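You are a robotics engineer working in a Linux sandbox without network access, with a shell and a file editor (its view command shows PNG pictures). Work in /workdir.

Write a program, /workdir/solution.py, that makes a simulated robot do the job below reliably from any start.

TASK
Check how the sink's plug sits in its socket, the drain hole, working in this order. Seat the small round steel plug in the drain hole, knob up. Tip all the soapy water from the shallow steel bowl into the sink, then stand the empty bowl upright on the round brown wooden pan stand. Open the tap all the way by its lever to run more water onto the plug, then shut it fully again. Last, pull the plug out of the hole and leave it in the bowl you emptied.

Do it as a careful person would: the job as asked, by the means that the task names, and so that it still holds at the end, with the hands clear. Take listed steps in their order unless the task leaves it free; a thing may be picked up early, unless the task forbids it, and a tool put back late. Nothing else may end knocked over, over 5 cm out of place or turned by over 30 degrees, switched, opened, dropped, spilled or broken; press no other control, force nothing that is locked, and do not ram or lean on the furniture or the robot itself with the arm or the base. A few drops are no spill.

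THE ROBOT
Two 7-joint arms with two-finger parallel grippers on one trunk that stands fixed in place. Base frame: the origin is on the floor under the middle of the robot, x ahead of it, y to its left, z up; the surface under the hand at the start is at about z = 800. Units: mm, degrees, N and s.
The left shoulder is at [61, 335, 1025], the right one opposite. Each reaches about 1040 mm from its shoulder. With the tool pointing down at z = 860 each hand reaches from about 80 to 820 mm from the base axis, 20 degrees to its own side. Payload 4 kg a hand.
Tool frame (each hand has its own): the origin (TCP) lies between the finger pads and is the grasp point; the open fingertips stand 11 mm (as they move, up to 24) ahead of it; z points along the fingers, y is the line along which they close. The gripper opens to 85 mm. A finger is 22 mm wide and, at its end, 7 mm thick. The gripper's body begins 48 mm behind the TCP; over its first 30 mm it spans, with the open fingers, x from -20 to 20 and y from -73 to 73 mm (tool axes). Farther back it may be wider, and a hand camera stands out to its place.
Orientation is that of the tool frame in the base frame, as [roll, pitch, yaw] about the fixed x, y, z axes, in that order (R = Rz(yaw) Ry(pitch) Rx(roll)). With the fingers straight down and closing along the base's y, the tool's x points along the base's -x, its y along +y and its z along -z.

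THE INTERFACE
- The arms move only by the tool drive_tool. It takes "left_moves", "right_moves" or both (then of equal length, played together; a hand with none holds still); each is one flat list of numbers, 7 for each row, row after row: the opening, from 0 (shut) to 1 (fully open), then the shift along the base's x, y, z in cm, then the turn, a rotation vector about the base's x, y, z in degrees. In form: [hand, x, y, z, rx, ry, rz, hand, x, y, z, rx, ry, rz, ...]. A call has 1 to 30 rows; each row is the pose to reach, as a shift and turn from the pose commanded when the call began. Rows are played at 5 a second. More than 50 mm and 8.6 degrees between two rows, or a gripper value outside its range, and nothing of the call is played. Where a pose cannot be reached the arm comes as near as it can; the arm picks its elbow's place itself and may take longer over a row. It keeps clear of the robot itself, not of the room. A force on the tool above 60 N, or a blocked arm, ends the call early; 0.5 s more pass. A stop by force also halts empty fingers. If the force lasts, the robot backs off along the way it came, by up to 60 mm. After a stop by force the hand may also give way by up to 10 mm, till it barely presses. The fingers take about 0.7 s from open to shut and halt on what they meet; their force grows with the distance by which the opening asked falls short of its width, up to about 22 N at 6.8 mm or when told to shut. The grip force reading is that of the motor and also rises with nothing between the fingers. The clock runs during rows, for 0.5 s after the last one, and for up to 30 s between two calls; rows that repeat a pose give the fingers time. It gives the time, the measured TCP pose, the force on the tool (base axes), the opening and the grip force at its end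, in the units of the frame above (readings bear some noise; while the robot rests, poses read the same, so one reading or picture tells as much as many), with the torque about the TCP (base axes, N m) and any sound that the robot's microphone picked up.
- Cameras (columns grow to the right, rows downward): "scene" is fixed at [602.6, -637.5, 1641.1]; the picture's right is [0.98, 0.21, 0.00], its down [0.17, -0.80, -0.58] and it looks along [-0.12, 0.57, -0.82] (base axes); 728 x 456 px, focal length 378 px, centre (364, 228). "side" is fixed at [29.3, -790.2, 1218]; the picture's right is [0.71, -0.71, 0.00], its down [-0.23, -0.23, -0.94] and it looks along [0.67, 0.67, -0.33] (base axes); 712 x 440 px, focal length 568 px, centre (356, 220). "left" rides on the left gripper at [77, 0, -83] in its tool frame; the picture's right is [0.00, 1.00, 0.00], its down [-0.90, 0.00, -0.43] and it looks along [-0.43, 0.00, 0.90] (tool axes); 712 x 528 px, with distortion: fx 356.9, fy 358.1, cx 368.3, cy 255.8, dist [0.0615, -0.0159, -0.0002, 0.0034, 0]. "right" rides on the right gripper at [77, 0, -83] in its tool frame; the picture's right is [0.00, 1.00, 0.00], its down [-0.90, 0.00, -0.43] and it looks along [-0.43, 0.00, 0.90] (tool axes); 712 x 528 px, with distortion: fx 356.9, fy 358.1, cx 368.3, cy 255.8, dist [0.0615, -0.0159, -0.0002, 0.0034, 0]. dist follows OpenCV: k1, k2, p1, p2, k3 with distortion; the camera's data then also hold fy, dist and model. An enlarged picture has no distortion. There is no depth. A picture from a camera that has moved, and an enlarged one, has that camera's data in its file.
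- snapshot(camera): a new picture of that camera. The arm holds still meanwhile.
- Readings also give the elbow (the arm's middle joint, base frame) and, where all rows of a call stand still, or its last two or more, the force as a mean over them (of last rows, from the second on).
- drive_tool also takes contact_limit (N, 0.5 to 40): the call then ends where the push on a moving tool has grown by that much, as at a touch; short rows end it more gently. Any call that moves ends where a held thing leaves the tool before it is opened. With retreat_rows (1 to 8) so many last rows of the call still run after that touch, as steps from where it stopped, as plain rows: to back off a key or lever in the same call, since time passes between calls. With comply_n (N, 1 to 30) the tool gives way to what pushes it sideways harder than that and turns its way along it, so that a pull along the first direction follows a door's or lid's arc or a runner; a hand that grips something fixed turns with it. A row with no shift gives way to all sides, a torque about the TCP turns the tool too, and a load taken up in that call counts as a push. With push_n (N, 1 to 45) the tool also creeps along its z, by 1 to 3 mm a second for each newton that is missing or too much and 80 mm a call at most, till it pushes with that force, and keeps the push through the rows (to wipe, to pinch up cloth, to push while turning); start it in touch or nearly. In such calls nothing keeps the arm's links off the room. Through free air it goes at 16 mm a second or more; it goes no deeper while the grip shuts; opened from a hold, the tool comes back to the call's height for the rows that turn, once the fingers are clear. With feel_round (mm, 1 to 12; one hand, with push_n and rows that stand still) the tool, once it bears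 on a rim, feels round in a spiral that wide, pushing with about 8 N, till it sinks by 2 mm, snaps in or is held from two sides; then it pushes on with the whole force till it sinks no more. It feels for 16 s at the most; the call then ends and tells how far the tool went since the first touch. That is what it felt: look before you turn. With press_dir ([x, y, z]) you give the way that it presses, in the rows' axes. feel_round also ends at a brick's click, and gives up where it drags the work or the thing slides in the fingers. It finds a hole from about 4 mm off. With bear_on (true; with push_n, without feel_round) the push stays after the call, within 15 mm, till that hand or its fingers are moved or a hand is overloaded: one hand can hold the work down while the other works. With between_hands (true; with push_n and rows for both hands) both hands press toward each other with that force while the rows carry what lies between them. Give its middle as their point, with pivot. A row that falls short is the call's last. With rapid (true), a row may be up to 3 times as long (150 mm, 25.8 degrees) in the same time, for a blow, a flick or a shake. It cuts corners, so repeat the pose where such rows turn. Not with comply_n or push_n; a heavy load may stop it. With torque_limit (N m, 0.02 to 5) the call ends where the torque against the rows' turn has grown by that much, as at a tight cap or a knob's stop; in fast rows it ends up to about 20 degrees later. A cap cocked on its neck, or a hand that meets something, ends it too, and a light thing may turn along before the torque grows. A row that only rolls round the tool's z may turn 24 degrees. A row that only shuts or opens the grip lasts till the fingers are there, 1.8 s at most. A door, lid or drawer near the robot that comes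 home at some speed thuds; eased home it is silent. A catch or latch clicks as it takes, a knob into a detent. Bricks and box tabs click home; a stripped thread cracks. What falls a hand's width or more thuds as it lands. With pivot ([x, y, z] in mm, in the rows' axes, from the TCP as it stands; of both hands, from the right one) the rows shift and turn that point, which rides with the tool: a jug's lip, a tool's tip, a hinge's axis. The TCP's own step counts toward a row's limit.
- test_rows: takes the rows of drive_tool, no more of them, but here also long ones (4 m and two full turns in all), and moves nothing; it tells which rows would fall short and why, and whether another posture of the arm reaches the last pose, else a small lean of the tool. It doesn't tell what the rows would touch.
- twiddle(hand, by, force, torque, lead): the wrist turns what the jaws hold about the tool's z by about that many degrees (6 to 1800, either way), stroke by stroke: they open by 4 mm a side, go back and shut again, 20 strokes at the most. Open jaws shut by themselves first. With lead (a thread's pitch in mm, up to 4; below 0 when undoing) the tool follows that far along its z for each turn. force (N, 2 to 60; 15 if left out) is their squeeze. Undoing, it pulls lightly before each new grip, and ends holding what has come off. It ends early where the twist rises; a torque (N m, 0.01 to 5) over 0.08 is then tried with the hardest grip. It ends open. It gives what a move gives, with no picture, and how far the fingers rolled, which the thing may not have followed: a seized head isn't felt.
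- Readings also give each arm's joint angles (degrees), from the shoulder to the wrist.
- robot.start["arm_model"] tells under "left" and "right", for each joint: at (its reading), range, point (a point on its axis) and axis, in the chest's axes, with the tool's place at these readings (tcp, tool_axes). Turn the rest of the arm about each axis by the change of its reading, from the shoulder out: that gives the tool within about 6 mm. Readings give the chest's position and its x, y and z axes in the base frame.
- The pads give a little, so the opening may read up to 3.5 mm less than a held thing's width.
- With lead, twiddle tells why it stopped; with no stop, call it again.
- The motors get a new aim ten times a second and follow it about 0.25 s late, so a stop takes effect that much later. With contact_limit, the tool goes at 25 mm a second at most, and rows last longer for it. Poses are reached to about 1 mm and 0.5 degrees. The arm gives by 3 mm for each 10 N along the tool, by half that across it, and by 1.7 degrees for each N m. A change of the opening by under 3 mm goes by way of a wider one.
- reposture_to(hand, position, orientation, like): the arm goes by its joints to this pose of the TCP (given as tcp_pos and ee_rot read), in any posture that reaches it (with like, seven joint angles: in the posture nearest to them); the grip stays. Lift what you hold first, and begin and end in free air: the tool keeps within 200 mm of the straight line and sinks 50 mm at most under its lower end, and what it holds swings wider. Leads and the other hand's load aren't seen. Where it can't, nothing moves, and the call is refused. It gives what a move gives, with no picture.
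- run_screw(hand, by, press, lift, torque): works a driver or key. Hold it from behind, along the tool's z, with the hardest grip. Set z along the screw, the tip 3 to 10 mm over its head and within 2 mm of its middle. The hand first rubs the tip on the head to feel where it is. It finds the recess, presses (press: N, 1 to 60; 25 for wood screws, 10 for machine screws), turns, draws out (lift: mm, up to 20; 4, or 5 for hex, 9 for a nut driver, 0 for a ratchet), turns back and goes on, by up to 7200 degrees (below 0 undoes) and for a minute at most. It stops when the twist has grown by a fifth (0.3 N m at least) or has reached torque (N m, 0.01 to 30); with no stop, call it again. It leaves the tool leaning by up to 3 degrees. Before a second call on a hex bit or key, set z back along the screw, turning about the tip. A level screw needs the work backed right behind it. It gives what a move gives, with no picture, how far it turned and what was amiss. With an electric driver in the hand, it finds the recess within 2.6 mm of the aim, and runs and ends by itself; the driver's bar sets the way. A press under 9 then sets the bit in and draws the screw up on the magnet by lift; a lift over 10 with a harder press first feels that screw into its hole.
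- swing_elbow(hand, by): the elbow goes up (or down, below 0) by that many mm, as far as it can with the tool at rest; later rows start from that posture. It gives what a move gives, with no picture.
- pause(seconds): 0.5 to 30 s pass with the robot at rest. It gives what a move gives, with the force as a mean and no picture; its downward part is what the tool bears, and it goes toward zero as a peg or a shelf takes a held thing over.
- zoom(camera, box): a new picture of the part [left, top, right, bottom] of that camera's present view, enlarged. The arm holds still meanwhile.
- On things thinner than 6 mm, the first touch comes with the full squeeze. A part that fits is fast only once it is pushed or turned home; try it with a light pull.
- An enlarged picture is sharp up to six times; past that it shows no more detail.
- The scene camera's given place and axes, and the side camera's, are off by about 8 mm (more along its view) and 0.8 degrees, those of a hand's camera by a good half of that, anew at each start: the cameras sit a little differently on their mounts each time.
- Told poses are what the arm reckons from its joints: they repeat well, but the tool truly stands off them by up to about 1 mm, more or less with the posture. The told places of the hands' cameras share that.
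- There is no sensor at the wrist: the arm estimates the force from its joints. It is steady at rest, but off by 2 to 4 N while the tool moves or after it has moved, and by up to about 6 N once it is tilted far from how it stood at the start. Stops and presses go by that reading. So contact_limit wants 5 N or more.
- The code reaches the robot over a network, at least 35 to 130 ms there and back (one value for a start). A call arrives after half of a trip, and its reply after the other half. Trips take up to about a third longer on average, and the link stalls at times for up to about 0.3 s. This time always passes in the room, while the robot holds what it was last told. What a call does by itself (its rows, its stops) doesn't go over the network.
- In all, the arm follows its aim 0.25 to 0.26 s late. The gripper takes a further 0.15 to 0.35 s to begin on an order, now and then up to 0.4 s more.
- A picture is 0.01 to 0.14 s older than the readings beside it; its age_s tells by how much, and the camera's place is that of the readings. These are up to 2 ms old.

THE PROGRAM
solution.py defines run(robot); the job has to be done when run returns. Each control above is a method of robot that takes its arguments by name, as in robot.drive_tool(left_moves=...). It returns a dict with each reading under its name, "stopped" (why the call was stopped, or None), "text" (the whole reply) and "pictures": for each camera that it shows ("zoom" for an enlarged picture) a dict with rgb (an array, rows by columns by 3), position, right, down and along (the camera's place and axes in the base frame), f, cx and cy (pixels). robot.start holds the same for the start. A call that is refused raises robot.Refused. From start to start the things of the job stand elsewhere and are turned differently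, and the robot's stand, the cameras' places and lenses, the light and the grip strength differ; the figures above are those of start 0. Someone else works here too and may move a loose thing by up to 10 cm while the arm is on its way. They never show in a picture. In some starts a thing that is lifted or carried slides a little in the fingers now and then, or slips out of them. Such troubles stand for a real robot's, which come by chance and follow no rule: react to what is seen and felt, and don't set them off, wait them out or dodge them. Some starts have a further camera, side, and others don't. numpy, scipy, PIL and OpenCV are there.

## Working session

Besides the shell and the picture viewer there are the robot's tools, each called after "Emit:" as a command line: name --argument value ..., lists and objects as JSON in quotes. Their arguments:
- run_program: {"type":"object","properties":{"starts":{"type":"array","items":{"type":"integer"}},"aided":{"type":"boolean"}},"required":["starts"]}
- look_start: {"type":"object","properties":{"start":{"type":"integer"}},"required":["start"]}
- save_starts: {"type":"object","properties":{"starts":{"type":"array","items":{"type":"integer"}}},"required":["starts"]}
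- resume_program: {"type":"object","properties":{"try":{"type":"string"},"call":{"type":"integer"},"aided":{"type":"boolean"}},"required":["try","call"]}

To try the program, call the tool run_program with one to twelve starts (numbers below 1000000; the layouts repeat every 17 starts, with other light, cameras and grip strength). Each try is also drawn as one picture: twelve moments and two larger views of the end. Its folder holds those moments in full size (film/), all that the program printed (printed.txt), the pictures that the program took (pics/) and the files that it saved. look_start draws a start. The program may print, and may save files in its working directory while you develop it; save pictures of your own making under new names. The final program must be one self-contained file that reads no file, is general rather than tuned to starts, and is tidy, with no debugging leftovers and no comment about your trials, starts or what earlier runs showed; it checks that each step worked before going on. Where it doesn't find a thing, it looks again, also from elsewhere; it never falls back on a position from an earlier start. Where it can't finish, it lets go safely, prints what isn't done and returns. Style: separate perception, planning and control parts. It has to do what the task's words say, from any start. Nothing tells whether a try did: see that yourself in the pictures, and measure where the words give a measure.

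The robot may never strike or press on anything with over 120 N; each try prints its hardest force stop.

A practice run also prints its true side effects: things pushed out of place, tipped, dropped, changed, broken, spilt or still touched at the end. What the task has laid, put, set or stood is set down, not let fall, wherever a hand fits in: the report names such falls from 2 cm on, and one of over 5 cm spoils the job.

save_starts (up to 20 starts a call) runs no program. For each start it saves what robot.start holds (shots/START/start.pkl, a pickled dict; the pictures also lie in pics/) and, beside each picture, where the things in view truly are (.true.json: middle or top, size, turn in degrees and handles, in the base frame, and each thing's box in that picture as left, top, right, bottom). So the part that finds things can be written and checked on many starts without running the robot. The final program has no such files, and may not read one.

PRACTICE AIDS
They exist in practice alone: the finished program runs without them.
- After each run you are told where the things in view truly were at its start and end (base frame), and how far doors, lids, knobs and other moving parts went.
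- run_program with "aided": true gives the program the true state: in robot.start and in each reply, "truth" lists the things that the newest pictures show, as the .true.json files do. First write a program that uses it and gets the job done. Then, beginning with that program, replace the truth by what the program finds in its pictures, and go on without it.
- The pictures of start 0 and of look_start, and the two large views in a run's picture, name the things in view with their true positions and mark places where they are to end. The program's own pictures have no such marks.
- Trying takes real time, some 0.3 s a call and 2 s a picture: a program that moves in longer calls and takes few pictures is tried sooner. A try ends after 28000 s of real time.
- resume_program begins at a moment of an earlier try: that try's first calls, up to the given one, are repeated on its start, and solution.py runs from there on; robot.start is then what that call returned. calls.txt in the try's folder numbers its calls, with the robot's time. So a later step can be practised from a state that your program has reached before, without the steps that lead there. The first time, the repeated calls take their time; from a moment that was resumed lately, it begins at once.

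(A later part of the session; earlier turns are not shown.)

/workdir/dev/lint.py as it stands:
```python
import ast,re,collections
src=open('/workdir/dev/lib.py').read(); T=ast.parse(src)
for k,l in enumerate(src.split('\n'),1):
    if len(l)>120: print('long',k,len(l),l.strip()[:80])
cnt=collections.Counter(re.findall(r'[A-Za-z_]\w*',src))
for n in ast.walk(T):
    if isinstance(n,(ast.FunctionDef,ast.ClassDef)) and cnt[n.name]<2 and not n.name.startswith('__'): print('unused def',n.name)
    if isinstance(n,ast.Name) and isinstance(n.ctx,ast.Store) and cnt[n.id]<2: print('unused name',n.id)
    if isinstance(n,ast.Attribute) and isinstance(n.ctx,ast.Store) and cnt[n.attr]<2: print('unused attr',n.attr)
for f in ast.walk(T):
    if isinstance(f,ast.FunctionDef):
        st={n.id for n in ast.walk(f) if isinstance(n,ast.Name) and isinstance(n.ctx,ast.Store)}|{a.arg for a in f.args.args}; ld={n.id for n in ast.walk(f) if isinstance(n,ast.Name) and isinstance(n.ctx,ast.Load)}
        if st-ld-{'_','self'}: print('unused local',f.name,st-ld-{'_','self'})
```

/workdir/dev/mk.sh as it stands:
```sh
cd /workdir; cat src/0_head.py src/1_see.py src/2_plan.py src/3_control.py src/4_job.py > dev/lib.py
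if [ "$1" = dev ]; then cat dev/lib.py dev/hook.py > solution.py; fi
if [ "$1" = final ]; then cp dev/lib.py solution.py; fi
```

```bash
cd /workdir; sed -n 1,300p src/4_job.py
```

```text
LANDING, TOUCH, LEVER_STOP = 5.0, 8.0, 15.0     # N at which a guarded move ends


@dataclass(frozen=True)
class Hold:
    """How the fingers take a thing."""
    name: str
    opening: float
    least: float                        # widths between which they hold it
    most: float
    short: float                        # how far short of the grip pose they may come to bear


KNOB = Hold("plug", 44.0, 14.0, 26.0, 4.0)
RIM = Hold("bowl", 36.0, 2.0, 14.0, 14.0)
ROD = Hold("lever", 40.0, 7.0, 17.0, 4.0)


class Hands:
    """Moves that are rehearsed first and checked afterwards, and the care for what is held."""

    def __init__(self, robot):
        link = Link(robot)
        self.arms = {hand: Arm(link, hand) for hand in HANDS}
        self.room = Room(sink_pose([620.0, 0.0, COUNTER_Z - SINK_DEPTH, 0.0]))
        self.planner = Planner(self.arms, self.room)
        self.active = None              # the arm that is away from its rest pose
        self.held, self.trail = None, []

    def arm_for(self, place):
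        return self.arms["left" if self.room.sink.to_local(place)[1] > 0.0 else "right"]

    def both(self, first):
        return [first, *(arm for arm in self.arms.values() if arm is not first)]

    def move(self, arm, waypoints, speed=180.0, turn_rate=38.0, ignore=()):
        if not self.planner.is_clear(arm, waypoints, ignore):
            self.planner.note_dead_end()
            raise Trouble("the way ahead is not clear")
        if self.held:
            self.trail += [arm.pose, *waypoints[:-1]]
        stopped = arm.glide(waypoints, speed, turn_rate)
        self.check_hold(arm)
        if stopped or length(arm.pose.p - waypoints[-1].p) > 10.0:
            self.planner.note_dead_end()
            raise Trouble(f"the {arm.hand} arm fell short ({stopped})")

    def creep(self, arm, goal, force):
        """Take what is held slowly to a pose. True if the force on the hand changed by this much on the way."""
        self.trail.append(arm.pose)
        stopped = arm.press([goal], force)
        self.check_hold(arm)
        return stopped

    def choose(self, arm, options, way_of, ignore=()):
        try:
            return self.planner.choose(arm, options, way_of, ignore)
        except Trouble:
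            self.planner.note_dead_end()
            raise

    def move_by_best(self, arm, options, way_of, legs, ignore=(), **pace):
        """Choose among ways, and go the first legs of it. Returns the option."""
        option = self.choose(arm, options, way_of, ignore)
        self.move(arm, way_of(option)[:legs], ignore=ignore, **pace)
        return option

    def swing(self, arm, options, way_of, ignore=()):
        """Choose among ways, and swing the empty hand to where it begins. Returns the option."""
        option, start, joints = self.planner.choose_with_posture(arm, options, way_of, ignore)
        stopped = arm.swing(start, joints)
        if stopped:
            raise Trouble(f"the {arm.hand} arm fell short ({stopped})")
        return option

    def set_out(self, arm, options, way_of, ignore=()):
        """Swing an arm out to work; the other one rests meanwhile."""
        if self.active not in (None, arm):
            self.rest(self.active)
        try:
            return self.swing(arm, options, way_of, ignore)
        except Trouble:
            if self.active is None:
                raise
            self.rest(arm)
            return self.swing(arm, options, way_of, ignore)
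        finally:
            self.active = arm

    def rest_pose(self, arm):
        """High beside the basin, the camera looking down on that side of the counter."""
        return camera_over(self.room.sink.to_world([-70.0, arm.side * 290.0, SINK_DEPTH]), 440.0, -arm.side * 5.0)

    def rest(self, arm):
        """Go to the rest pose, first backing out of wherever the hand is if need be."""
        goal = self.rest_pose(arm)
        if length(arm.pose.p - goal.p) > 5.0 or length(turn_between(arm.pose.R, goal.R)) > 2.0:
            for attempt in range(6):
                try:
                    self.swing(arm, [goal], lambda pose: [pose])
                    break
                except Trouble:
                    self.back_off(arm, attempt)
            else:
                raise Trouble(f"the {arm.hand} arm cannot get clear")
        if arm.width < FULL_OPENING - 5.0:
            arm.grip(FULL_OPENING)
        if self.active is arm:
            self.active = None

    def back_off(self, arm, attempt=0):
        """Draw the hand a little into free room; each further attempt prefers another direction."""
        pose = arm.pose
        back, front, aside = -pose.R[:, 2], np.array([-1.0, 0.0, 0.0]), np.array([0.0, arm.side, 0.0])
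        ways = [70.0 * way / length(way) for way in (UP, back, front, back + aside, aside, UP + aside)]
        self.move_by_best(arm, np.roll(range(len(ways)), -attempt), lambda k: [pose.shifted(ways[k])], 1,
                          ignore=("bowl",), speed=100.0)

    def take(self, arm, grip, hold):
        """Creep to a grip pose and close the fingers on a thing."""
        if not self.planner.is_clear(arm, [grip], ignore=(hold.name,)):
            self.planner.note_dead_end()
            raise Trouble(f"the way to the {hold.name} is not clear")
        if arm.press([grip], TOUCH + 2.0) and length(arm.pose.p - grip.p) > hold.short:
            raise Trouble(f"the fingers met something on their way to the {hold.name}")
        arm.grip(0.0)
        if not hold.least < arm.width < hold.most:
            arm.grip(hold.opening)
            raise Trouble(f"the fingers missed the {hold.name}")
        self.held, self.trail = hold, []

    def check_hold(self, arm):
        if self.held and arm.width < self.held.least:
            name = self.held.name
            self.release(arm)
            raise Trouble(f"the {name} slipped out of the fingers")

    def release(self, arm):
        hold, self.held = self.held, None
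        arm.grip(hold.opening)

    def set_down(self, arm, grip):
        """Lower what is held until it bears, and let go. It may have slid down in the fingers."""
        touched_at = np.inf
        for _ in range(4):
            touched = self.creep(arm, grip.raised(-18.0), TOUCH)
            height = arm.pose.p[2] - grip.p[2]
            if not touched:
                raise Trouble(f"there is nothing under the {self.held.name}")
            if height < 4.0 or height > touched_at - 2.0:
                break
            touched_at = height
        self.release(arm)

    def clear_away(self):
        """Take what is held back to where it came from, let go, and rest the arm."""
        arm = self.active
        if arm is None:
            return
        if self.held in (KNOB, RIM) and self.trail:
            home, *trail = self.trail
            passed = int(np.argmin([length(pose.p - arm.pose.p) for pose in trail])) + 1 if trail else 0
            if passed:
                arm.glide(trail[:passed][::-1], 80.0, 20.0)
            arm.press([Pose(arm.pose.p, home.R).raised(-300.0)], TOUCH)
        if self.held:
            self.release(arm)
        self.back_off(arm)
        self.rest(arm)


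# ======================================================================================
# The job
# ======================================================================================

ATTEMPTS = 8
SEATED = 2.0                            # how near the plug is brought to the drain's middle
ON_STAND = 14.0                         # how far the bowl may be from its place on the stand
FULL_SAG, EMPTY_SAG = 5.0, 3.5          # how far the bowl hangs down from the fingers, in degrees
WATER_WEIGHT = 2.0                      # N; the least that the tipped bowl should have lost


class Job:
    """The steps. Each looks at how things stand, acts, and raises Trouble unless it worked."""

    def __init__(self, robot):
        self.hands = Hands(robot)
        self.arms, self.room = self.hands.arms, self.hands.room
        self.sink_views = [(hand, View(robot.start["pictures"][hand], NO_SHIFT, arm.pose, arm.width))
                           for hand, arm in self.arms.items()]
        self.survey_headings = cycle((53.0, 45.0, 61.0))
        self.bowl = self.bowl_home = self.stand = None
        self.bowl_is_empty = self.bowl_is_set = self.tap_was_open = False
        self.lever_angle = 0.0

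    @property
    def sink(self):
        return self.room.sink

    # ---- looking around ----

    def survey(self):
        """Find the sink, and by it how the hands' cameras sit."""
        self.place_sink_roughly()
        for arm in self.arms.values():
            self.hands.rest(arm)
            self.sink_views.append((arm.hand, arm.look()))
        if not self.place_sink_roughly():
            raise Trouble("the sink is nowhere to be seen")
        finger_views, heading = [], next(self.survey_headings)
        for arm in self.arms.values():
            self.hands.set_out(arm, headings_near(-arm.side * heading, 15.0),
                               lambda h: [camera_over(self.sink.p, 440.0, h, lean=45.0)])
            finger_views.append((arm.hand, arm.look()))
            self.hands.rest(arm)
        self.sink_views += finger_views
        result = survey_sink(self.sink_views, finger_views, self.sink.p)
        if result is None:
            raise Trouble("the pictures of the sink do not agree")
        self.room.sink, mounts = result
        for hand, arm in self.arms.items():
            arm.mount = mounts[hand]

    def place_sink_roughly(self):
        drain = rough_sink([view for _, view in self.sink_views[-4:]])
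        if drain is not None:
            self.room.sink = sink_pose([*drain, 0.0])
        return drain is not None

    def rest_view(self, arm):
        self.hands.rest(arm)
        view = arm.look()
        bottle = bottle_on_counter(view, self.sink)
        if bottle is not None:
            self.room.put("bottle", bottle, BOTTLE_R, BOTTLE_H)
        return view

    def rest_views(self, arm):
        yield self.rest_view(arm)

    def views_over(self, arm, places, height=400.0):
        """Views from above these places, as far as the arm gets there."""
        for place in places:
            try:
                self.hands.set_out(arm, headings_near(0.0, 90.0, 30.0), lambda h: [camera_over(place, height, h)])
            except Trouble:
                continue
            yield arm.look()

    def counter_views(self, arm):
        spots = [(-230.0, 330.0, SINK_DEPTH), (60.0, 340.0, SINK_DEPTH), (-80.0, 440.0, SINK_DEPTH)]
        return self.views_over(arm, self.sink.to_world(np.array(spots) * [1, arm.side, 1]))

    def basin_views(self, arm):
        spots = [(-150.0, 130.0, 0.0), (0.0, 160.0, 0.0), (-110.0, 20.0, 0.0)]
        return self.views_over(arm, self.sink.to_world(np.array(spots) * [1, arm.side, 1]))

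    def drain_views(self, arm):
        self.hands.set_out(arm, self.drain_headings(arm), lambda heading: plug_way(self.sink.p, heading, 1.0))
        yield arm.look()

    def bowl_views(self, arm):
        return self.views_over(arm, [] if self.bowl is None else [self.bowl], 290.0)

    def drain_headings(self, arm):
        return headings_near(bearing(self.sink.p - arm.model.shoulder) - 5.0 * arm.side, 30.0, 10.0)

    def look_for(self, name, find, first_arm, *sources):
        """Go through these kinds of views, with one hand and then with the other, until a thing is found."""
        for arm in self.hands.both(first_arm):
            for view in chain.from_iterable(source(arm) for source in sources):
                place = find(view)
                if place is not None:
                    return place
        raise Trouble(f"the {name} is nowhere to be seen")

    # ---- the plug ----

    def spot_plug(self, view):
        plug = plug_anywhere(view, self.sink, self.bowl if self.bowl_is_empty else None)
        under_water = self.tap_was_open and is_close(view, self.sink.p)
        if plug is None and under_water and drain_state(view, self.sink) == "covered":
            return self.sink.p          # soapy water hides the plug, and stands only while the plug is in
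        return plug

    def take_plug(self, arm, plug, onward):
        """Go to the plug, following it if it is moved, and lift it by its knob.

        onward gives, from the way down, the poses that are to follow. Returns the way down.
        """
        for _ in range(4):
            facing = bearing(plug - arm.model.shoulder) - 5.0 * arm.side
            options = [(heading, slant) for heading in headings_near(facing, 165.0) for slant in (1.0, 0.0)]
            option = self.hands.set_out(arm, options, lambda o: plug_way(plug, *o) + onward(plug_way(plug, *o)))
            far, near, *_ = plug_way(plug, *option)
            arm.opening = KNOB.opening
            self.hands.move(arm, [near])
            seen = self.spot_plug(arm.look())
```

```bash
cd /workdir; sed -n 300,600p src/4_job.py
```

```text
            seen = self.spot_plug(arm.look())
            if seen is not None and length(seen - plug) < 12.0:
                return self.lift_plug(arm, seen, option)
            self.hands.move(arm, [far])
            plug = self.spot_plug(arm.look()) if seen is None else seen
            if plug is None:
                break
        raise Trouble("the plug is no longer where it was")

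    def lift_plug(self, arm, plug, option):
        way = plug_way(plug, *option)
        self.hands.move(arm, [way[2]], speed=90.0)
        self.hands.take(arm, way[3], KNOB)
        self.hands.move(arm, [way[2]], speed=50.0)
        return way

    def seat_plug(self):
        plug = self.look_for("plug", self.spot_plug, self.arms["left"],
                             self.rest_views, self.drain_views, self.counter_views, self.basin_views)
        arm, aim = self.hands.arm_for(plug), self.sink.p
        headings, first = self.drain_headings(arm), 2 if in_basin(self.sink, plug) else 0

        def onward(way):
            least_turn = min(headings, key=lambda h: length(turn_between(way[2].R, hand_axes(h, PLUG_LEAN))))
            return [way[2], *plug_way(aim, least_turn, 1.0)[first:]]

        self.take_plug(arm, plug, onward)
        heading = self.hands.move_by_best(arm, headings, lambda h: plug_way(aim, h, 1.0)[first:], -1, speed=150.0)
        across = turn(z=heading)[:, 1]
        for tolerance in (SEATED, SEATED, 1.5 * SEATED, 2.0 * SEATED):
            far, near, above, grip = plug_way(aim, heading, 1.0)
            self.hands.move(arm, [grip.raised(LIFT_HEIGHT)], speed=50.0)
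            self.hands.set_down(arm, grip)
            self.hands.move(arm, [above, near], speed=90.0)
            view = arm.look()
            plug, drain = plug_on_drain(view, self.sink), drain_middle(view, self.sink)
            if plug is None:
                raise Trouble("the plug is not on the drain")
            if flat_distance(plug, drain) < tolerance:
                self.hands.move(arm, [far])
                return self.hands.rest(arm)
            # The closing fingers centre the plug across, whatever the camera says.
            aim = drain + across * np.dot(aim - plug, across)
            self.lift_plug(arm, plug, (heading, 1.0))
        raise Trouble("the plug does not come to sit in the middle of the drain")

    def keep_plug_seated(self):
        if drain_state(self.rest_view(self.arms["left"]), self.sink) == "open":
            self.seat_plug()

    def stow_plug(self):
        self.place_bowl()
        arm = self.hands.arm_for(self.bowl)
        plug = self.look_for("plug", self.spot_plug, arm,
                             self.drain_views, self.rest_views, self.bowl_views, self.basin_views, self.counter_views)
        legs = 3 if in_basin(self.sink, plug) else 1
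        way = self.take_plug(arm, plug, lambda down: down[-2::-1][:legs])
        way_up = way[-2::-1][:legs]
        if legs > 1 and arm.side * self.sink.to_local(plug)[1] < -15.0:
            way_up += past_the_spout(self.sink, arm.side, way_up[-1])
        heading = self.hands.move_by_best(arm, headings_near(-10.0 * arm.side, 90.0),
                                          lambda h: way_up + way_into_bowl(way_up[-1], self.bowl, h), -1, speed=160.0)
        bowl = bowl_at(arm.look(), places_around(self.bowl, 130.0, 5.0))
        if bowl is not None:
            self.note_bowl(bowl)
        _, above, grip = way_into_bowl(arm.pose, self.bowl, heading)
        self.hands.move(arm, [above, grip.raised(LIFT_HEIGHT)], speed=100.0)
        self.hands.set_down(arm, grip)
        self.hands.move(arm, [grip.raised(140.0)], speed=120.0)
        if plug_in_bowl(arm.look(), self.bowl) is None:
            raise Trouble("the plug is not in the bowl")

    # ---- the bowl ----

    def spot_bowl(self, view):
        return bowl_at(view, bowl_places(self.sink, self.stand))

    def note_bowl(self, bowl):
        self.bowl = bowl
        self.room.put("bowl", bowl, BOWL_R, BOWL_H, hollow=True)

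    def find_bowl(self):
        self.note_bowl(self.look_for("bowl", self.spot_bowl, self.arms["right"],
                                     self.rest_views, self.bowl_views, self.counter_views, self.basin_views))
        if in_basin(self.sink, self.bowl):
            self.bowl_is_empty = False
        elif self.bowl_home is None:
            self.bowl_home = self.bowl

    def find_stand(self):
        """Look for the stand, unless the bowl covers the place where it was seen."""
        arm = self.hands.arm_for(self.bowl)
        if self.stand is not None and flat_distance(self.stand, self.bowl) < BOWL_R + STAND_R:
            self.check_stand(self.rest_view(arm))
        else:
            self.stand = self.look_for("stand", lambda view: stand_at(view, counter_places(self.sink, 5.0)), arm,
                                       self.rest_views, self.counter_views)

    def check_stand(self, view):
        stand = stand_beside_bowl(view, self.sink, self.bowl)
        if stand is not None and flat_distance(stand, self.stand) > ON_STAND:
            self.stand = stand

    def take_bowl(self, arm, sag, onward):
        """Go to the bowl, following it if it is moved, and lift it by its wall.

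        onward gives, from the heading of the grip, the poses that are to follow. Returns that heading.
        """
        def whole_way(heading):
            way = bowl_way(self.bowl, heading, arm.side, float(in_basin(self.sink, self.bowl)))
            return [*way, way[-1].raised(BOWL_LIFT), *onward(heading)]

        for _ in range(4):
            first = -arm.side * (20.0 if self.bowl_is_empty else 75.0)
            heading = self.hands.set_out(arm, headings_near(first, 165.0), whole_way, ignore=("bowl",))
            planned, high = self.bowl, arm.pose
            arm.opening = RIM.opening
            self.hands.move(arm, whole_way(heading)[1:2])
            seen = self.spot_bowl(arm.look())
            if seen is not None and length(seen - planned) < 15.0:
                self.note_bowl(seen)
                heading = self.hands.move_by_best(arm, headings_near(heading, 45.0), lambda h: whole_way(h)[2:], 1,
                                                  ignore=("bowl",), speed=90.0)
                self.hands.take(arm, bowl_grip(seen, heading, arm.side), RIM)
                self.room.remove("bowl")
                self.bowl_is_set = False
                self.hands.move(arm, [bowl_grip(seen, heading, arm.side, sag).raised(BOWL_LIFT)], 20.0, 6.0)
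                return heading
            self.hands.move(arm, [high], ignore=("bowl",))
            seen = self.spot_bowl(arm.look()) if seen is None else seen
            if seen is None:
                break
            self.note_bowl(seen)
        raise Trouble("the bowl is no longer where it was")

    def put_bowl(self, arm, place, sag, height, headings):
        """Carry the held bowl low to a place, set it down and look at it. Returns the view."""
        def way_of(heading):
            grip = bowl_grip(place, heading, arm.side, sag)
            above = grip.raised(height)
            return [arm.pose.raised(max(above.p[2] - arm.pose.p[2], 0.0)), above, grip]

        heading = self.hands.move_by_best(arm, headings, way_of, -1, speed=130.0, turn_rate=30.0)
        self.hands.set_down(arm, way_of(heading)[-1])
        self.note_bowl(place)
        self.hands.move(arm, [arm.pose.raised(160.0)], speed=100.0, ignore=("bowl",))
        view = arm.look()
        bowl = self.spot_bowl(view)
        if bowl is None:
            raise Trouble("the bowl does not stand where it was set")
        self.note_bowl(bowl)
        return view

    def fetch_bowl_from_basin(self):
        """Bring a bowl that fell into the basin back to its first place on the counter."""
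        arm = self.hands.arm_for(self.bowl_home)

        def way_out(heading):
            return [bowl_grip(foot, heading, arm.side, FULL_SAG)
                    for foot in way_out_of_basin(self.sink, arm.side, self.bowl)]

        heading = self.take_bowl(arm, FULL_SAG, way_out)
        self.hands.move(arm, way_out(heading), speed=120.0)
        self.put_bowl(arm, self.bowl_home, FULL_SAG, CARRY_HEIGHT, headings_near(heading, 90.0))

    def carry_full_bowl(self, arm, goal):
        """Creep to a pose. A bowl that slides down on to the counter is let go there, not dragged along."""
        if self.hands.creep(arm, goal, LANDING):
            grip = arm.pose.raised(-BOWL_LIFT)
            self.hands.set_down(arm, grip)
            self.note_bowl(bowl_under(grip, arm.side, FULL_SAG))
            raise Trouble("the bowl has touched the counter on its way")

    def pour(self, arm):
        """Lift the bowl and tip it out over the basin; it should come back lighter."""
        def way_of(x):
            return pour_way(self.sink, arm.side, x, FULL_SAG)

        self.take_bowl(arm, FULL_SAG, lambda _: way_of(POUR_PLACES[0]))
        way = way_of(self.hands.choose(arm, POUR_PLACES, way_of))
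        self.carry_full_bowl(arm, way[0])
        full = arm.weigh()
        for _ in range(2):
            self.hands.move(arm, way[1:], turn_rate=27.0)
            arm.weigh(1.0)
            self.hands.move(arm, [pose.raised(12.0) for pose in way[-2::-1]])
            if full - arm.weigh() > WATER_WEIGHT:
                break
        self.bowl_is_empty = True

    def place_bowl(self):
        """See to it that the bowl is empty and stands on the stand."""
        for _ in range(4):
            self.find_bowl()
            if in_basin(self.sink, self.bowl) and self.bowl_home is not None:
                self.fetch_bowl_from_basin()
            self.find_stand()
            arm, place = self.hands.arm_for(self.bowl), bowl_place(self.sink, self.stand)
            if self.bowl_is_set and flat_distance(self.bowl, place) < ON_STAND:
                return
            if self.bowl_is_empty:
                self.take_bowl(arm, EMPTY_SAG, lambda _: [])
            else:
                self.keep_plug_seated()
                self.pour(arm)
            view = self.put_bowl(arm, place, EMPTY_SAG, STAND_CLEARANCE, headings_near(-20.0 * arm.side, 90.0))
            self.check_stand(view)
            self.bowl_is_set = True
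        raise Trouble("the bowl does not come to stand on the middle of the stand")

    # ---- the tap ----

    def run_tap(self):
        arm, watcher = self.arms["right"], self.arms["left"]

        def way_of(heading):
            grip = lever_grip(self.sink, heading, self.lever_angle)
            return ([grip.shifted(-grip.R[:, 2] * back) for back in (130.0, 35.0, 0.0)]
                    + [lever_grip(self.sink, heading, angle) for angle in (20.0, 45.0, 20.0, 0.0)])

        if not self.tap_was_open:
            self.keep_plug_seated()
        heading = self.hands.set_out(arm, [35.0, 40.0, 30.0, 25.0, 20.0], way_of)
        arm.opening = ROD.opening
        _, near, grip, *_ = way_of(heading)
        self.hands.move(arm, [near], speed=110.0)
        self.hands.take(arm, grip, ROD)
        try:
            if not self.tap_was_open:
                self.tap_was_open = self.turn_lever(arm, heading, LEVER_TRAVEL)
            running = stream_fit(watcher.look(), self.sink)
        finally:
            is_shut = self.hands.held is ROD and self.turn_lever(arm, heading, 0.0)
        self.hands.release(arm)
        self.hands.move(arm, [arm.pose.shifted(-arm.pose.R[:, 2] * 130.0)], speed=90.0)
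        self.hands.rest(arm)
        if not self.tap_was_open:
            raise Trouble("the lever did not go all the way")
        if not is_shut or stream_fit(watcher.look(), self.sink) > max(0.6 * running, 0.3):
            raise Trouble("the tap is not shut")

    def turn_lever(self, arm, heading, goal):
        """Turn the held lever against its stop at this end. True if it got there.

        The stop is felt or, with a weak grip, shows by the hand getting well ahead of the rod.
        """
        sign = 1.0 if goal > 0.0 else -1.0
        shut = lever_grip(self.sink, heading, 0.0)

        def hand_angle():
            return -float((self.sink.R.T @ turn_between(shut.R, arm.pose.R))[1])

        def arc(end):
            return [lever_grip(self.sink, heading, angle) for angle in np.linspace(hand_angle(), end, 6)[1:]]

        try:
            self.hands.move(arm, arc(goal - 2.0 * sign), turn_rate=28.0)
            for _ in range(3):
                touched = arm.press(arc(goal + 12.0 * sign), LEVER_STOP)
                self.hands.check_hold(arm)
                if sign * (hand_angle() - goal) > (1.0 if touched else 10.0):
                    return True
            return False
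        finally:
            self.lever_angle = float(np.clip(hand_angle() - 3.0 * sign, 0.0, LEVER_TRAVEL))


def run(robot):
    job = Job(robot)
    steps = [("find the sink", job.survey),
             ("seat the plug in the drain", job.seat_plug),
             ("tip the bowl out and stand it on the pan stand", job.place_bowl),
             ("open the tap fully and shut it again", job.run_tap),
             ("pull the plug and leave it in the bowl", job.stow_plug),
             ("leave the bowl on the pan stand, the hands clear", job.place_bowl)]
    failures = 0
    while steps and failures < ATTEMPTS:
        name, step = steps[0]
        try:
            step()
        except Trouble as trouble:
            failures += 1
            print(f"Trouble in the step '{name}': {trouble}")
            try:
                job.hands.clear_away()
            except Trouble as further:
                print(f"While getting clear: {further}")
        else:
            steps, failures = steps[1:], 0
    print("Not done: " + "; ".join(name for name, _ in steps) if steps else "The job is done.")
```

```bash
cd /workdir; cp -r src dev/src_031; sh dev/mk.sh final; python dev/lint.py; grep -n -i -E "open\(|pickle|truth|hook|debug|trial|start [0-9]" solution.py; wc -l solution.py; python -c "import solution"; md5sum solution.py
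```

```text
314:        def gaps(trial):
316:                    for (view, outline), (visible, edge, across, found) in zip(scene_of(trial), traces)]
318:        def misfit(trial):
319:            gap, softness = np.concatenate(gaps(trial)), max(0.25 * reach, 0.7)
321:                         2.0 * (trial - guess) / spread]
369:    numbers, support = fit_outlines(lambda trial: scene_of(trial, fingers), guess, spread, (5.0, 3.0, 2.0), numbers)
1600 solution.py
8bac34e30083913b92a19aa51efc617c  solution.py
```

Emit:
run_program --starts '[100,101,102,103,104,105,106,107,108,109,110,111]'

```text
start 100: the program ran to its end; ended at 285 s after 135 calls; force stops 0; side effects: none; picture: runs/032_start100/film.png
truly, at the start (base frame, mm): plug middle [525.0, 388.0, 813.0], turned 56.0 degrees; kitchen sink plug hole top [673.0, 0.0, 630.0], turned -90.0 degrees; steel bowl of soapy water middle [438.0, -353.0, 829.0], turned 44.0 degrees; sink bowl middle [644.0, 0.0, 642.0], turned -90.0 degrees; wooden pan stand middle [682.0, -381.0, 807.0], turned -146.0 degrees; tap lever middle [878.0, -60.0, 872.0], turned to 0.0 degrees (shut 0.0, open 40.0); tap spout middle [800.0, 0.0, 1072.0], turned to 0.0 degrees (shut 0.0, open 60.0)
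truly, at the end (base frame, mm): plug middle [685.0, -380.0, 830.0], turned -33.0 degrees; kitchen sink plug hole top [673.0, 0.0, 630.0], turned -90.0 degrees; steel bowl of soapy water middle [686.0, -379.0, 842.0], turned -25.0 degrees; sink bowl middle [644.0, 0.0, 642.0], turned -90.0 degrees; wooden pan stand middle [682.0, -381.0, 806.0], turned -146.0 degrees; tap lever middle [878.0, -60.0, 872.0], turned to 0.1 degrees (shut 0.0, open 40.0); tap spout middle [800.0, 0.0, 1072.0], turned to -0.0 degrees (shut 0.0, open 60.0); washing-up liquid middle [830.0, 434.0, 912.0], turned -90.0 degrees
truly, parts that move: tap lever turns from 0 (shut) to 40 (open) degrees: 0 at the start, 0 to 40 on the way, 0.1 at the end; tap spout turns from 0 (shut) to 60 (open) degrees: 0 at the start, 0 to 0 on the way, -0 at the end; kitchen scale tare button slides from 0 (shut) to 2 (open) mm: -0 at the start, -0 to -0 on the way, -0 at the end; dial turns from 0 (shut) to 355 (open) degrees: 0 at the start, 0 to 0 on the way, 0 at the end
The job is done.

start 101: the program ran to its end; ended at 310 s after 150 calls; force stops 0; side effects: none; picture: runs/032_start101/film.png
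truly, at the start (base frame, mm): plug middle [392.0, 357.0, 813.0], turned 161.0 degrees; kitchen sink plug hole top [623.0, 0.0, 630.0], turned -90.0 degrees; steel bowl of soapy water middle [411.0, -404.0, 829.0], turned 169.0 degrees; sink bowl middle [594.0, 0.0, 642.0], turned -90.0 degrees; wooden pan stand middle [747.0, -354.0, 807.0], turned 152.0 degrees; tap lever middle [828.0, -60.0, 872.0], turned to 0.0 degrees (shut 0.0, open 40.0); tap spout middle [750.0, 0.0, 1072.0], turned to 0.0 degrees (shut 0.0, open 60.0)
truly, at the end (base frame, mm): plug middle [747.0, -351.0, 830.0], turned 76.0 degrees; kitchen sink plug hole top [623.0, 0.0, 630.0], turned -90.0 degrees; steel bowl of soapy water middle [748.0, -351.0, 842.0], turned 100.0 degrees; sink bowl middle [594.0, 0.0, 642.0], turned -90.0 degrees; wooden pan stand middle [747.0, -354.0, 806.0], turned 152.0 degrees; tap lever middle [828.0, -60.0, 872.0], turned to -0.0 degrees (shut 0.0, open 40.0); washing-up liquid middle [718.0, 390.0, 912.0], turned -90.0 degrees; tap spout middle [750.0, 0.0, 1072.0], turned to -0.0 degrees (shut 0.0, open 60.0)
truly, parts that move: tap lever turns from 0 (shut) to 40 (open) degrees: 0 at the start, 0 to 40 on the way, -0 at the end; tap spout turns from 0 (shut) to 60 (open) degrees: 0 at the start, 0 to 0 on the way, -0 at the end; kitchen scale tare button slides from 0 (shut) to 2 (open) mm: -0 at the start, -0 to -0 on the way, -0 at the end; dial turns from 0 (shut) to 355 (open) degrees: 0 at the start, 0 to 0 on the way, 0 at the end
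The job is done.

start 102: the program ran to its end; ended at 310 s after 151 calls; force stops 0; side effects: none; picture: runs/032_start102/film.png
truly, at the start (base frame, mm): plug middle [605.0, 317.0, 813.0], turned -127.0 degrees; kitchen sink plug hole top [623.0, 0.0, 630.0], turned -90.0 degrees; steel bowl of soapy water middle [480.0, -390.0, 829.0], turned 43.0 degrees; sink bowl middle [594.0, 0.0, 642.0], turned -90.0 degrees; wooden pan stand middle [739.0, -367.0, 807.0], turned 80.0 degrees; tap lever middle [828.0, -60.0, 872.0], turned to 0.0 degrees (shut 0.0, open 40.0); tap spout middle [750.0, 0.0, 1072.0], turned to 0.0 degrees (shut 0.0, open 60.0)
truly, at the end (base frame, mm): plug middle [738.0, -365.0, 830.0], turned 168.0 degrees; kitchen sink plug hole top [623.0, 0.0, 630.0], turned -90.0 degrees; steel bowl of soapy water middle [739.0, -365.0, 842.0], turned -13.0 degrees; sink bowl middle [594.0, 0.0, 642.0], turned -90.0 degrees; wooden pan stand middle [739.0, -367.0, 807.0], turned 80.0 degrees; tap lever middle [828.0, -60.0, 872.0], turned to 0.1 degrees (shut 0.0, open 40.0); tap spout middle [750.0, 0.0, 1072.0], turned to 0.0 degrees (shut 0.0, open 60.0); washing-up liquid middle [875.0, 390.0, 912.0], turned -90.0 degrees
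truly, parts that move: tap lever turns from 0 (shut) to 40 (open) degrees: 0 at the start, 0 to 40 on the way, 0.1 at the end; tap spout turns from 0 (shut) to 60 (open) degrees: 0 at the start, 0 to 0 on the way, 0 at the end; kitchen scale tare button slides from 0 (shut) to 2 (open) mm: -0 at the start, -0 to -0 on the way, -0 at the end; dial turns from 0 (shut) to 355 (open) degrees: 0 at the start, 0 to 0 on the way, 0 at the end
Trouble in the step 'seat the plug in the drain': the fingers missed the plug
The job is done.

start 103: the program ran to its end; ended at 367 s after 183 calls; force stops 0; side effects: none; picture: runs/032_start103/film.png
truly, at the start (base frame, mm): plug middle [295.0, 402.0, 813.0], turned -4.0 degrees; kitchen sink plug hole top [573.0, 0.0, 630.0], turned -90.0 degrees; steel bowl of soapy water middle [331.0, -368.0, 829.0], turned 125.0 degrees; sink bowl middle [544.0, 0.0, 642.0], turned -90.0 degrees; wooden pan stand middle [684.0, -406.0, 807.0], turned 11.0 degrees; tap lever middle [778.0, -60.0, 872.0], turned to 0.0 degrees (shut 0.0, open 40.0); tap spout middle [700.0, 0.0, 1072.0], turned to 0.0 degrees (shut 0.0, open 60.0)
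truly, at the end (base frame, mm): plug middle [689.0, -403.0, 830.0], turned -151.0 degrees; kitchen sink plug hole top [573.0, 0.0, 630.0], turned -90.0 degrees; steel bowl of soapy water middle [689.0, -403.0, 842.0], turned 25.0 degrees; sink bowl middle [544.0, 0.0, 642.0], turned -90.0 degrees; wooden pan stand middle [684.0, -406.0, 806.0], turned 11.0 degrees; tap lever middle [778.0, -60.0, 872.0], turned to -0.0 degrees (shut 0.0, open 40.0); tap spout middle [700.0, 0.0, 1072.0], turned to -0.0 degrees (shut 0.0, open 60.0); washing-up liquid middle [730.0, 442.0, 912.0], turned -90.0 degrees
truly, parts that move: tap lever turns from 0 (shut) to 40 (open) degrees: 0 at the start, 0 to 40 on the way, -0 at the end; tap spout turns from 0 (shut) to 60 (open) degrees: 0 at the start, 0 to 0 on the way, -0 at the end; kitchen scale tare button slides from 0 (shut) to 2 (open) mm: -0 at the start, -0 to -0 on the way, -0 at the end; dial turns from 0 (shut) to 355 (open) degrees: 0 at the start, 0 to 0 on the way, 0 at the end
Trouble in the step 'pull the plug and leave it in the bowl': the plug slipped out of the fingers
The job is done.

start 104: the program ran to its end; ended at 331 s after 162 calls; force stops 0; side effects: none; picture: runs/032_start104/film.png
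truly, at the start (base frame, mm): plug middle [445.0, 420.0, 813.0], turned -86.0 degrees; kitchen sink plug hole top [623.0, 0.0, 630.0], turned -90.0 degrees; steel bowl of soapy water middle [528.0, -359.0, 829.0], turned -102.0 degrees; sink bowl middle [594.0, 0.0, 642.0], turned -90.0 degrees; wooden pan stand middle [825.0, -363.0, 807.0], turned -169.0 degrees; tap lever middle [828.0, -60.0, 872.0], turned to 0.0 degrees (shut 0.0, open 40.0); tap spout middle [750.0, 0.0, 1072.0], turned to 0.0 degrees (shut 0.0, open 60.0)
truly, at the end (base frame, mm): plug middle [807.0, -361.0, 830.0], turned 172.0 degrees; kitchen sink plug hole top [623.0, 0.0, 630.0], turned -90.0 degrees; steel bowl of soapy water middle [809.0, -363.0, 842.0], turned -159.0 degrees; sink bowl middle [594.0, 0.0, 642.0], turned -90.0 degrees; wooden pan stand middle [825.0, -363.0, 807.0], turned -169.0 degrees; tap lever middle [828.0, -60.0, 872.0], turned to 0.0 degrees (shut 0.0, open 40.0); tap spout middle [750.0, 0.0, 1072.0], turned to -0.0 degrees (shut 0.0, open 60.0); washing-up liquid middle [780.0, 435.0, 912.0], turned -90.0 degrees
truly, parts that move: tap lever turns from 0 (shut) to 40 (open) degrees: 0 at the start, 0 to 40 on the way, 0 at the end; tap spout turns from 0 (shut) to 60 (open) degrees: 0 at the start, 0 to 0 on the way, -0 at the end; kitchen scale tare button slides from 0 (shut) to 2 (open) mm: -0 at the start, -0 to -0 on the way, -0 at the end; dial turns from 0 (shut) to 355 (open) degrees: 0 at the start, 0 to 0 on the way, 0 at the end
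Trouble in the step 'pull the plug and leave it in the bowl': the fingers missed the plug
The job is done.

start 105: the program ran to its end; ended at 289 s after 135 calls; force stops 0; side effects: none; picture: runs/032_start105/film.png
truly, at the start (base frame, mm): plug middle [461.0, 455.0, 813.0], turned 117.0 degrees; kitchen sink plug hole top [723.0, 0.0, 630.0], turned -90.0 degrees; steel bowl of soapy water middle [486.0, -415.0, 829.0], turned 95.0 degrees; sink bowl middle [694.0, 0.0, 642.0], turned -90.0 degrees; wooden pan stand middle [704.0, -412.0, 807.0], turned -126.0 degrees; tap lever middle [928.0, -60.0, 872.0], turned to 0.0 degrees (shut 0.0, open 40.0); tap spout middle [850.0, 0.0, 1072.0], turned to 0.0 degrees (shut 0.0, open 60.0)
truly, at the end (base frame, mm): plug middle [707.0, -410.0, 830.0], turned 38.0 degrees; kitchen sink plug hole top [723.0, 0.0, 630.0], turned -90.0 degrees; steel bowl of soapy water middle [706.0, -410.0, 842.0], turned 41.0 degrees; sink bowl middle [694.0, 0.0, 642.0], turned -90.0 degrees; wooden pan stand middle [704.0, -412.0, 806.0], turned -126.0 degrees; tap lever middle [928.0, -60.0, 872.0], turned to -0.0 degrees (shut 0.0, open 40.0); washing-up liquid middle [825.0, 390.0, 912.0], turned -90.0 degrees; tap spout middle [850.0, 0.0, 1072.0], turned to 0.0 degrees (shut 0.0, open 60.0)
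truly, parts that move: tap lever turns from 0 (shut) to 40 (open) degrees: 0 at the start, 0 to 40 on the way, -0 at the end; tap spout turns from 0 (shut) to 60 (open) degrees: 0 at the start, 0 to 0 on the way, 0 at the end; kitchen scale tare button slides from 0 (shut) to 2 (open) mm: -0 at the start, -0 to -0 on the way, -0 at the end; dial turns from 0 (shut) to 355 (open) degrees: 0 at the start, 0 to 0 on the way, 0 at the end
The job is done.

start 106: the program ran to its end; ended at 295 s after 142 calls; force stops 0; side effects: none; picture: runs/032_start106/film.png
truly, at the start (base frame, mm): plug middle [523.0, 457.0, 813.0], turned -101.0 degrees; kitchen sink plug hole top [723.0, 0.0, 630.0], turned -90.0 degrees; steel bowl of soapy water middle [609.0, -400.0, 829.0], turned -93.0 degrees; sink bowl middle [694.0, 0.0, 642.0], turned -90.0 degrees; wooden pan stand middle [867.0, -385.0, 807.0], turned -69.0 degrees; tap lever middle [928.0, -60.0, 872.0], turned to 0.0 degrees (shut 0.0, open 40.0); tap spout middle [850.0, 0.0, 1072.0], turned to 0.0 degrees (shut 0.0, open 60.0)
truly, at the end (base frame, mm): plug middle [864.0, -385.0, 830.0], turned -177.0 degrees; kitchen sink plug hole top [723.0, 0.0, 630.0], turned -90.0 degrees; steel bowl of soapy water middle [866.0, -384.0, 842.0], turned -149.0 degrees; sink bowl middle [694.0, 0.0, 642.0], turned -90.0 degrees; wooden pan stand middle [867.0, -385.0, 807.0], turned -69.0 degrees; tap lever middle [928.0, -60.0, 872.0], turned to 0.0 degrees (shut 0.0, open 40.0); tap spout middle [850.0, 0.0, 1072.0], turned to 0.0 degrees (shut 0.0, open 60.0); washing-up liquid middle [909.0, 390.0, 912.0], turned -90.0 degrees
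truly, parts that move: tap lever turns from 0 (shut) to 40 (open) degrees: 0 at the start, 0 to 40 on the way, 0 at the end; tap spout turns from 0 (shut) to 60 (open) degrees: 0 at the start, 0 to 0 on the way, 0 at the end; kitchen scale tare button slides from 0 (shut) to 2 (open) mm: -0 at the start, -0 to -0 on the way, -0 at the end; dial turns from 0 (shut) to 355 (open) degrees: 0 at the start, 0 to 0 on the way, 0 at the end
The job is done.

start 107: the program ran to its end; ended at 303 s after 143 calls; force stops 0; side effects: none; picture: runs/032_start107/film.png
truly, at the start (base frame, mm): plug middle [610.0, 327.0, 813.0], turned 8.0 degrees; kitchen sink plug hole top [573.0, 0.0, 630.0], turned -90.0 degrees; steel bowl of soapy water middle [352.0, -386.0, 829.0], turned -168.0 degrees; sink bowl middle [544.0, 0.0, 642.0], turned -90.0 degrees; wooden pan stand middle [742.0, -361.0, 807.0], turned -115.0 degrees; tap lever middle [778.0, -60.0, 872.0], turned to 0.0 degrees (shut 0.0, open 40.0); tap spout middle [700.0, 0.0, 1072.0], turned to 0.0 degrees (shut 0.0, open 60.0); kitchen scale middle [420.0, -630.0, 809.0], turned -90.0 degrees; sponge middle [625.0, -610.0, 816.0]
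truly, at the end (base frame, mm): plug middle [742.0, -359.0, 830.0], turned -69.0 degrees; kitchen sink plug hole top [573.0, 0.0, 630.0], turned -90.0 degrees; steel bowl of soapy water middle [742.0, -360.0, 842.0], turned 107.0 degrees; sink bowl middle [544.0, 0.0, 642.0], turned -90.0 degrees; wooden pan stand middle [742.0, -361.0, 807.0], turned -115.0 degrees; tap lever middle [778.0, -60.0, 872.0], turned to 0.0 degrees (shut 0.0, open 40.0); tap spout middle [700.0, 0.0, 1072.0], turned to -0.0 degrees (shut 0.0, open 60.0); washing-up liquid middle [770.0, 390.0, 912.0], turned -90.0 degrees
truly, parts that move: tap lever turns from 0 (shut) to 40 (open) degrees: 0 at the start, 0 to 40 on the way, 0 at the end; tap spout turns from 0 (shut) to 60 (open) degrees: 0 at the start, 0 to 0 on the way, -0 at the end; kitchen scale tare button slides from 0 (shut) to 2 (open) mm: -0 at the start, -0 to -0 on the way, -0 at the end; dial turns from 0 (shut) to 355 (open) degrees: 0 at the start, 0 to 0 on the way, 0 at the end
The job is done.

start 108: the program ran to its end; ended at 278 s after 135 calls; force stops 0; side effects: none; picture: runs/032_start108/film.png
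truly, at the start (base frame, mm): plug middle [458.0, 310.0, 813.0], turned -171.0 degrees; kitchen sink plug hole top [673.0, 0.0, 630.0], turned -90.0 degrees; steel bowl of soapy water middle [450.0, -392.0, 829.0], turned 113.0 degrees; sink bowl middle [644.0, 0.0, 642.0], turned -90.0 degrees; wooden pan stand middle [808.0, -373.0, 807.0], turned -71.0 degrees; tap lever middle [878.0, -60.0, 872.0], turned to 0.0 degrees (shut 0.0, open 40.0); tap spout middle [800.0, 0.0, 1072.0], turned to 0.0 degrees (shut 0.0, open 60.0); kitchen scale middle [520.0, -630.0, 809.0], turned -90.0 degrees
truly, at the end (base frame, mm): plug middle [810.0, -371.0, 830.0], turned 125.0 degrees; kitchen sink plug hole top [673.0, 0.0, 630.0], turned -90.0 degrees; steel bowl of soapy water middle [811.0, -370.0, 842.0], turned 60.0 degrees; sink bowl middle [644.0, 0.0, 642.0], turned -90.0 degrees; wooden pan stand middle [808.0, -373.0, 807.0], turned -71.0 degrees; tap lever middle [878.0, -60.0, 872.0], turned to -0.0 degrees (shut 0.0, open 40.0); washing-up liquid middle [758.0, 390.0, 912.0], turned -90.0 degrees; tap spout middle [800.0, 0.0, 1072.0], turned to 0.0 degrees (shut 0.0, open 60.0)
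truly, parts that move: tap lever turns from 0 (shut) to 40 (open) degrees: 0 at the start, 0 to 40 on the way, -0 at the end; tap spout turns from 0 (shut) to 60 (open) degrees: 0 at the start, 0 to 0 on the way, 0 at the end; kitchen scale tare button slides from 0 (shut) to 2 (open) mm: -0 at the start, -0 to -0 on the way, -0 at the end; dial turns from 0 (shut) to 355 (open) degrees: 0 at the start, 0 to 0 on the way, 0 at the end
The job is done.

start 109: the program ran to its end; ended at 331 s after 161 calls; force stops 0; side effects: none; picture: runs/032_start109/film.png
truly, at the start (base frame, mm): plug middle [533.0, 316.0, 813.0], turned 88.0 degrees; kitchen sink plug hole top [623.0, 0.0, 630.0], turned -90.0 degrees; steel bowl of soapy water middle [480.0, -354.0, 829.0], turned -91.0 degrees; sink bowl middle [594.0, 0.0, 642.0], turned -90.0 degrees; wooden pan stand middle [809.0, -424.0, 807.0], turned -69.0 degrees; tap lever middle [828.0, -60.0, 872.0], turned to 0.0 degrees (shut 0.0, open 40.0); tap spout middle [750.0, 0.0, 1072.0], turned to 0.0 degrees (shut 0.0, open 60.0)
truly, at the end (base frame, mm): plug middle [805.0, -424.0, 830.0], turned 13.0 degrees; kitchen sink plug hole top [623.0, 0.0, 630.0], turned -90.0 degrees; steel bowl of soapy water middle [806.0, -424.0, 842.0], turned -145.0 degrees; sink bowl middle [594.0, 0.0, 642.0], turned -90.0 degrees; wooden pan stand middle [809.0, -424.0, 807.0], turned -69.0 degrees; tap lever middle [828.0, -60.0, 872.0], turned to 0.2 degrees (shut 0.0, open 40.0); washing-up liquid middle [748.0, 390.0, 912.0], turned -90.0 degrees; tap spout middle [750.0, 0.0, 1072.0], turned to 0.0 degrees (shut 0.0, open 60.0)
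truly, parts that move: tap lever turns from 0 (shut) to 40 (open) degrees: 0 at the start, 0 to 40 on the way, 0.2 at the end; tap spout turns from 0 (shut) to 60 (open) degrees: 0 at the start, 0 to 0 on the way, 0 at the end; kitchen scale tare button slides from 0 (shut) to 2 (open) mm: -0 at the start, -0 to -0 on the way, -0 at the end; dial turns from 0 (shut) to 355 (open) degrees: 0 at the start, 0 to 0 on the way, 0 at the end
Trouble in the step 'tip the bowl out and stand it on the pan stand': the bowl has touched the counter on its way
The job is done.

start 110: the program ran to its end; ended at 557 s after 306 calls; force stops 0; side effects: none; picture: runs/032_start110/film.png
truly, at the start (base frame, mm): plug middle [364.0, 405.0, 813.0], turned 159.0 degrees; kitchen sink plug hole top [673.0, 0.0, 630.0], turned -90.0 degrees; steel bowl of soapy water middle [440.0, -408.0, 829.0], turned -113.0 degrees; sink bowl middle [644.0, 0.0, 642.0], turned -90.0 degrees; wooden pan stand middle [669.0, -348.0, 807.0], turned -41.0 degrees; tap lever middle [878.0, -60.0, 872.0], turned to 0.0 degrees (shut 0.0, open 40.0); kitchen scale middle [520.0, -630.0, 809.0], turned -90.0 degrees; tap spout middle [800.0, 0.0, 1072.0], turned to 0.0 degrees (shut 0.0, open 60.0)
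truly, at the end (base frame, mm): plug middle [674.0, -1.0, 643.0], turned 72.0 degrees; kitchen sink plug hole top [673.0, 0.0, 630.0], turned -90.0 degrees; steel bowl of soapy water middle [599.0, -279.0, 839.0], turned -101.0 degrees; sink bowl middle [644.0, 0.0, 642.0], turned -90.0 degrees; wooden pan stand middle [669.0, -348.0, 806.0], turned -41.0 degrees; tap lever middle [878.0, -60.0, 872.0], turned to 0.0 degrees (shut 0.0, open 40.0); washing-up liquid middle [752.0, 390.0, 912.0], turned -90.0 degrees; tap spout middle [800.0, 0.0, 1072.0], turned to 0.0 degrees (shut 0.0, open 60.0)
truly, parts that move: tap lever turns from 0 (shut) to 40 (open) degrees: 0 at the start, 0 to 0 on the way, 0 at the end; tap spout turns from 0 (shut) to 60 (open) degrees: 0 at the start, 0 to 0 on the way, 0 at the end; kitchen scale tare button slides from 0 (shut) to 2 (open) mm: -0 at the start, -0 to -0 on the way, -0 at the end
Trouble in the step 'tip the bowl out and stand it on the pan stand': the bowl has touched the counter on its way
Trouble in the step 'tip the bowl out and stand it on the pan stand': the bowl is no longer where it was
Trouble in the step 'tip the bowl out and stand it on the pan stand': the bowl is no longer where it was
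Trouble in the step 'tip the bowl out and stand it on the pan stand': the bowl is no longer where it was
Trouble in the step 'tip the bowl out and stand it on the pan stand': the bowl is no longer where it was
Trouble in the step 'tip the bowl out and stand it on the pan stand': the bowl is no longer where it was
Trouble in the step 'tip the bowl out and stand it on the pan stand': the bowl is no longer where it was
Trouble in the step 'tip the bowl out and stand it on the pan stand': the bowl is no longer where it was
Not done: tip the bowl out and stand it on the pan stand; open the tap fully and shut it again; pull the plug and leave it in the bowl; leave the bowl on the pan stand, the hands clear

start 111: the program ran to its end; ended at 485 s after 244 calls; force stops 0; side effects: none; picture: runs/032_start111/film.png
truly, at the start (base frame, mm): plug middle [457.0, 386.0, 813.0], turned -2.0 degrees; kitchen sink plug hole top [623.0, 0.0, 630.0], turned -90.0 degrees; steel bowl of soapy water middle [391.0, -397.0, 829.0], turned -100.0 degrees; sink bowl middle [594.0, 0.0, 642.0], turned -90.0 degrees; wooden pan stand middle [679.0, -416.0, 807.0], turned -25.0 degrees; tap lever middle [828.0, -60.0, 872.0], turned to 0.0 degrees (shut 0.0, open 40.0); tap spout middle [750.0, 0.0, 1072.0], turned to 0.0 degrees (shut 0.0, open 60.0)
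truly, at the end (base frame, mm): plug middle [677.0, -412.0, 830.0], turned -92.0 degrees; kitchen sink plug hole top [623.0, 0.0, 630.0], turned -90.0 degrees; steel bowl of soapy water middle [678.0, -413.0, 842.0], turned -157.0 degrees; sink bowl middle [594.0, 0.0, 642.0], turned -90.0 degrees; wooden pan stand middle [679.0, -416.0, 806.0], turned -25.0 degrees; tap lever middle [828.0, -60.0, 872.0], turned to 0.2 degrees (shut 0.0, open 40.0); washing-up liquid middle [711.0, 390.0, 912.0], turned -90.0 degrees; tap spout middle [750.0, 0.0, 1072.0], turned to 0.0 degrees (shut 0.0, open 60.0)
truly, parts that move: tap lever turns from 0 (shut) to 40 (open) degrees: 0 at the start, 0 to 40 on the way, 0.2 at the end; tap spout turns from 0 (shut) to 60 (open) degrees: 0 at the start, 0 to 0 on the way, 0 at the end; kitchen scale tare button slides from 0 (shut) to 2 (open) mm: -0 at the start, -0 to -0 on the way, -0 at the end; dial turns from 0 (shut) to 355 (open) degrees: 0 at the start, 0 to 0 on the way, 0 at the end
Trouble in the step 'tip the bowl out and stand it on the pan stand': the bowl has touched the counter on its way
Trouble in the step 'tip the bowl out and stand it on the pan stand': the bowl has touched the counter on its way
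Trouble in the step 'tip the bowl out and stand it on the pan stand': the bowl has touched the counter on its way
Trouble in the step 'pull the plug and leave it in the bowl': the fingers missed the plug
The job is done.
```

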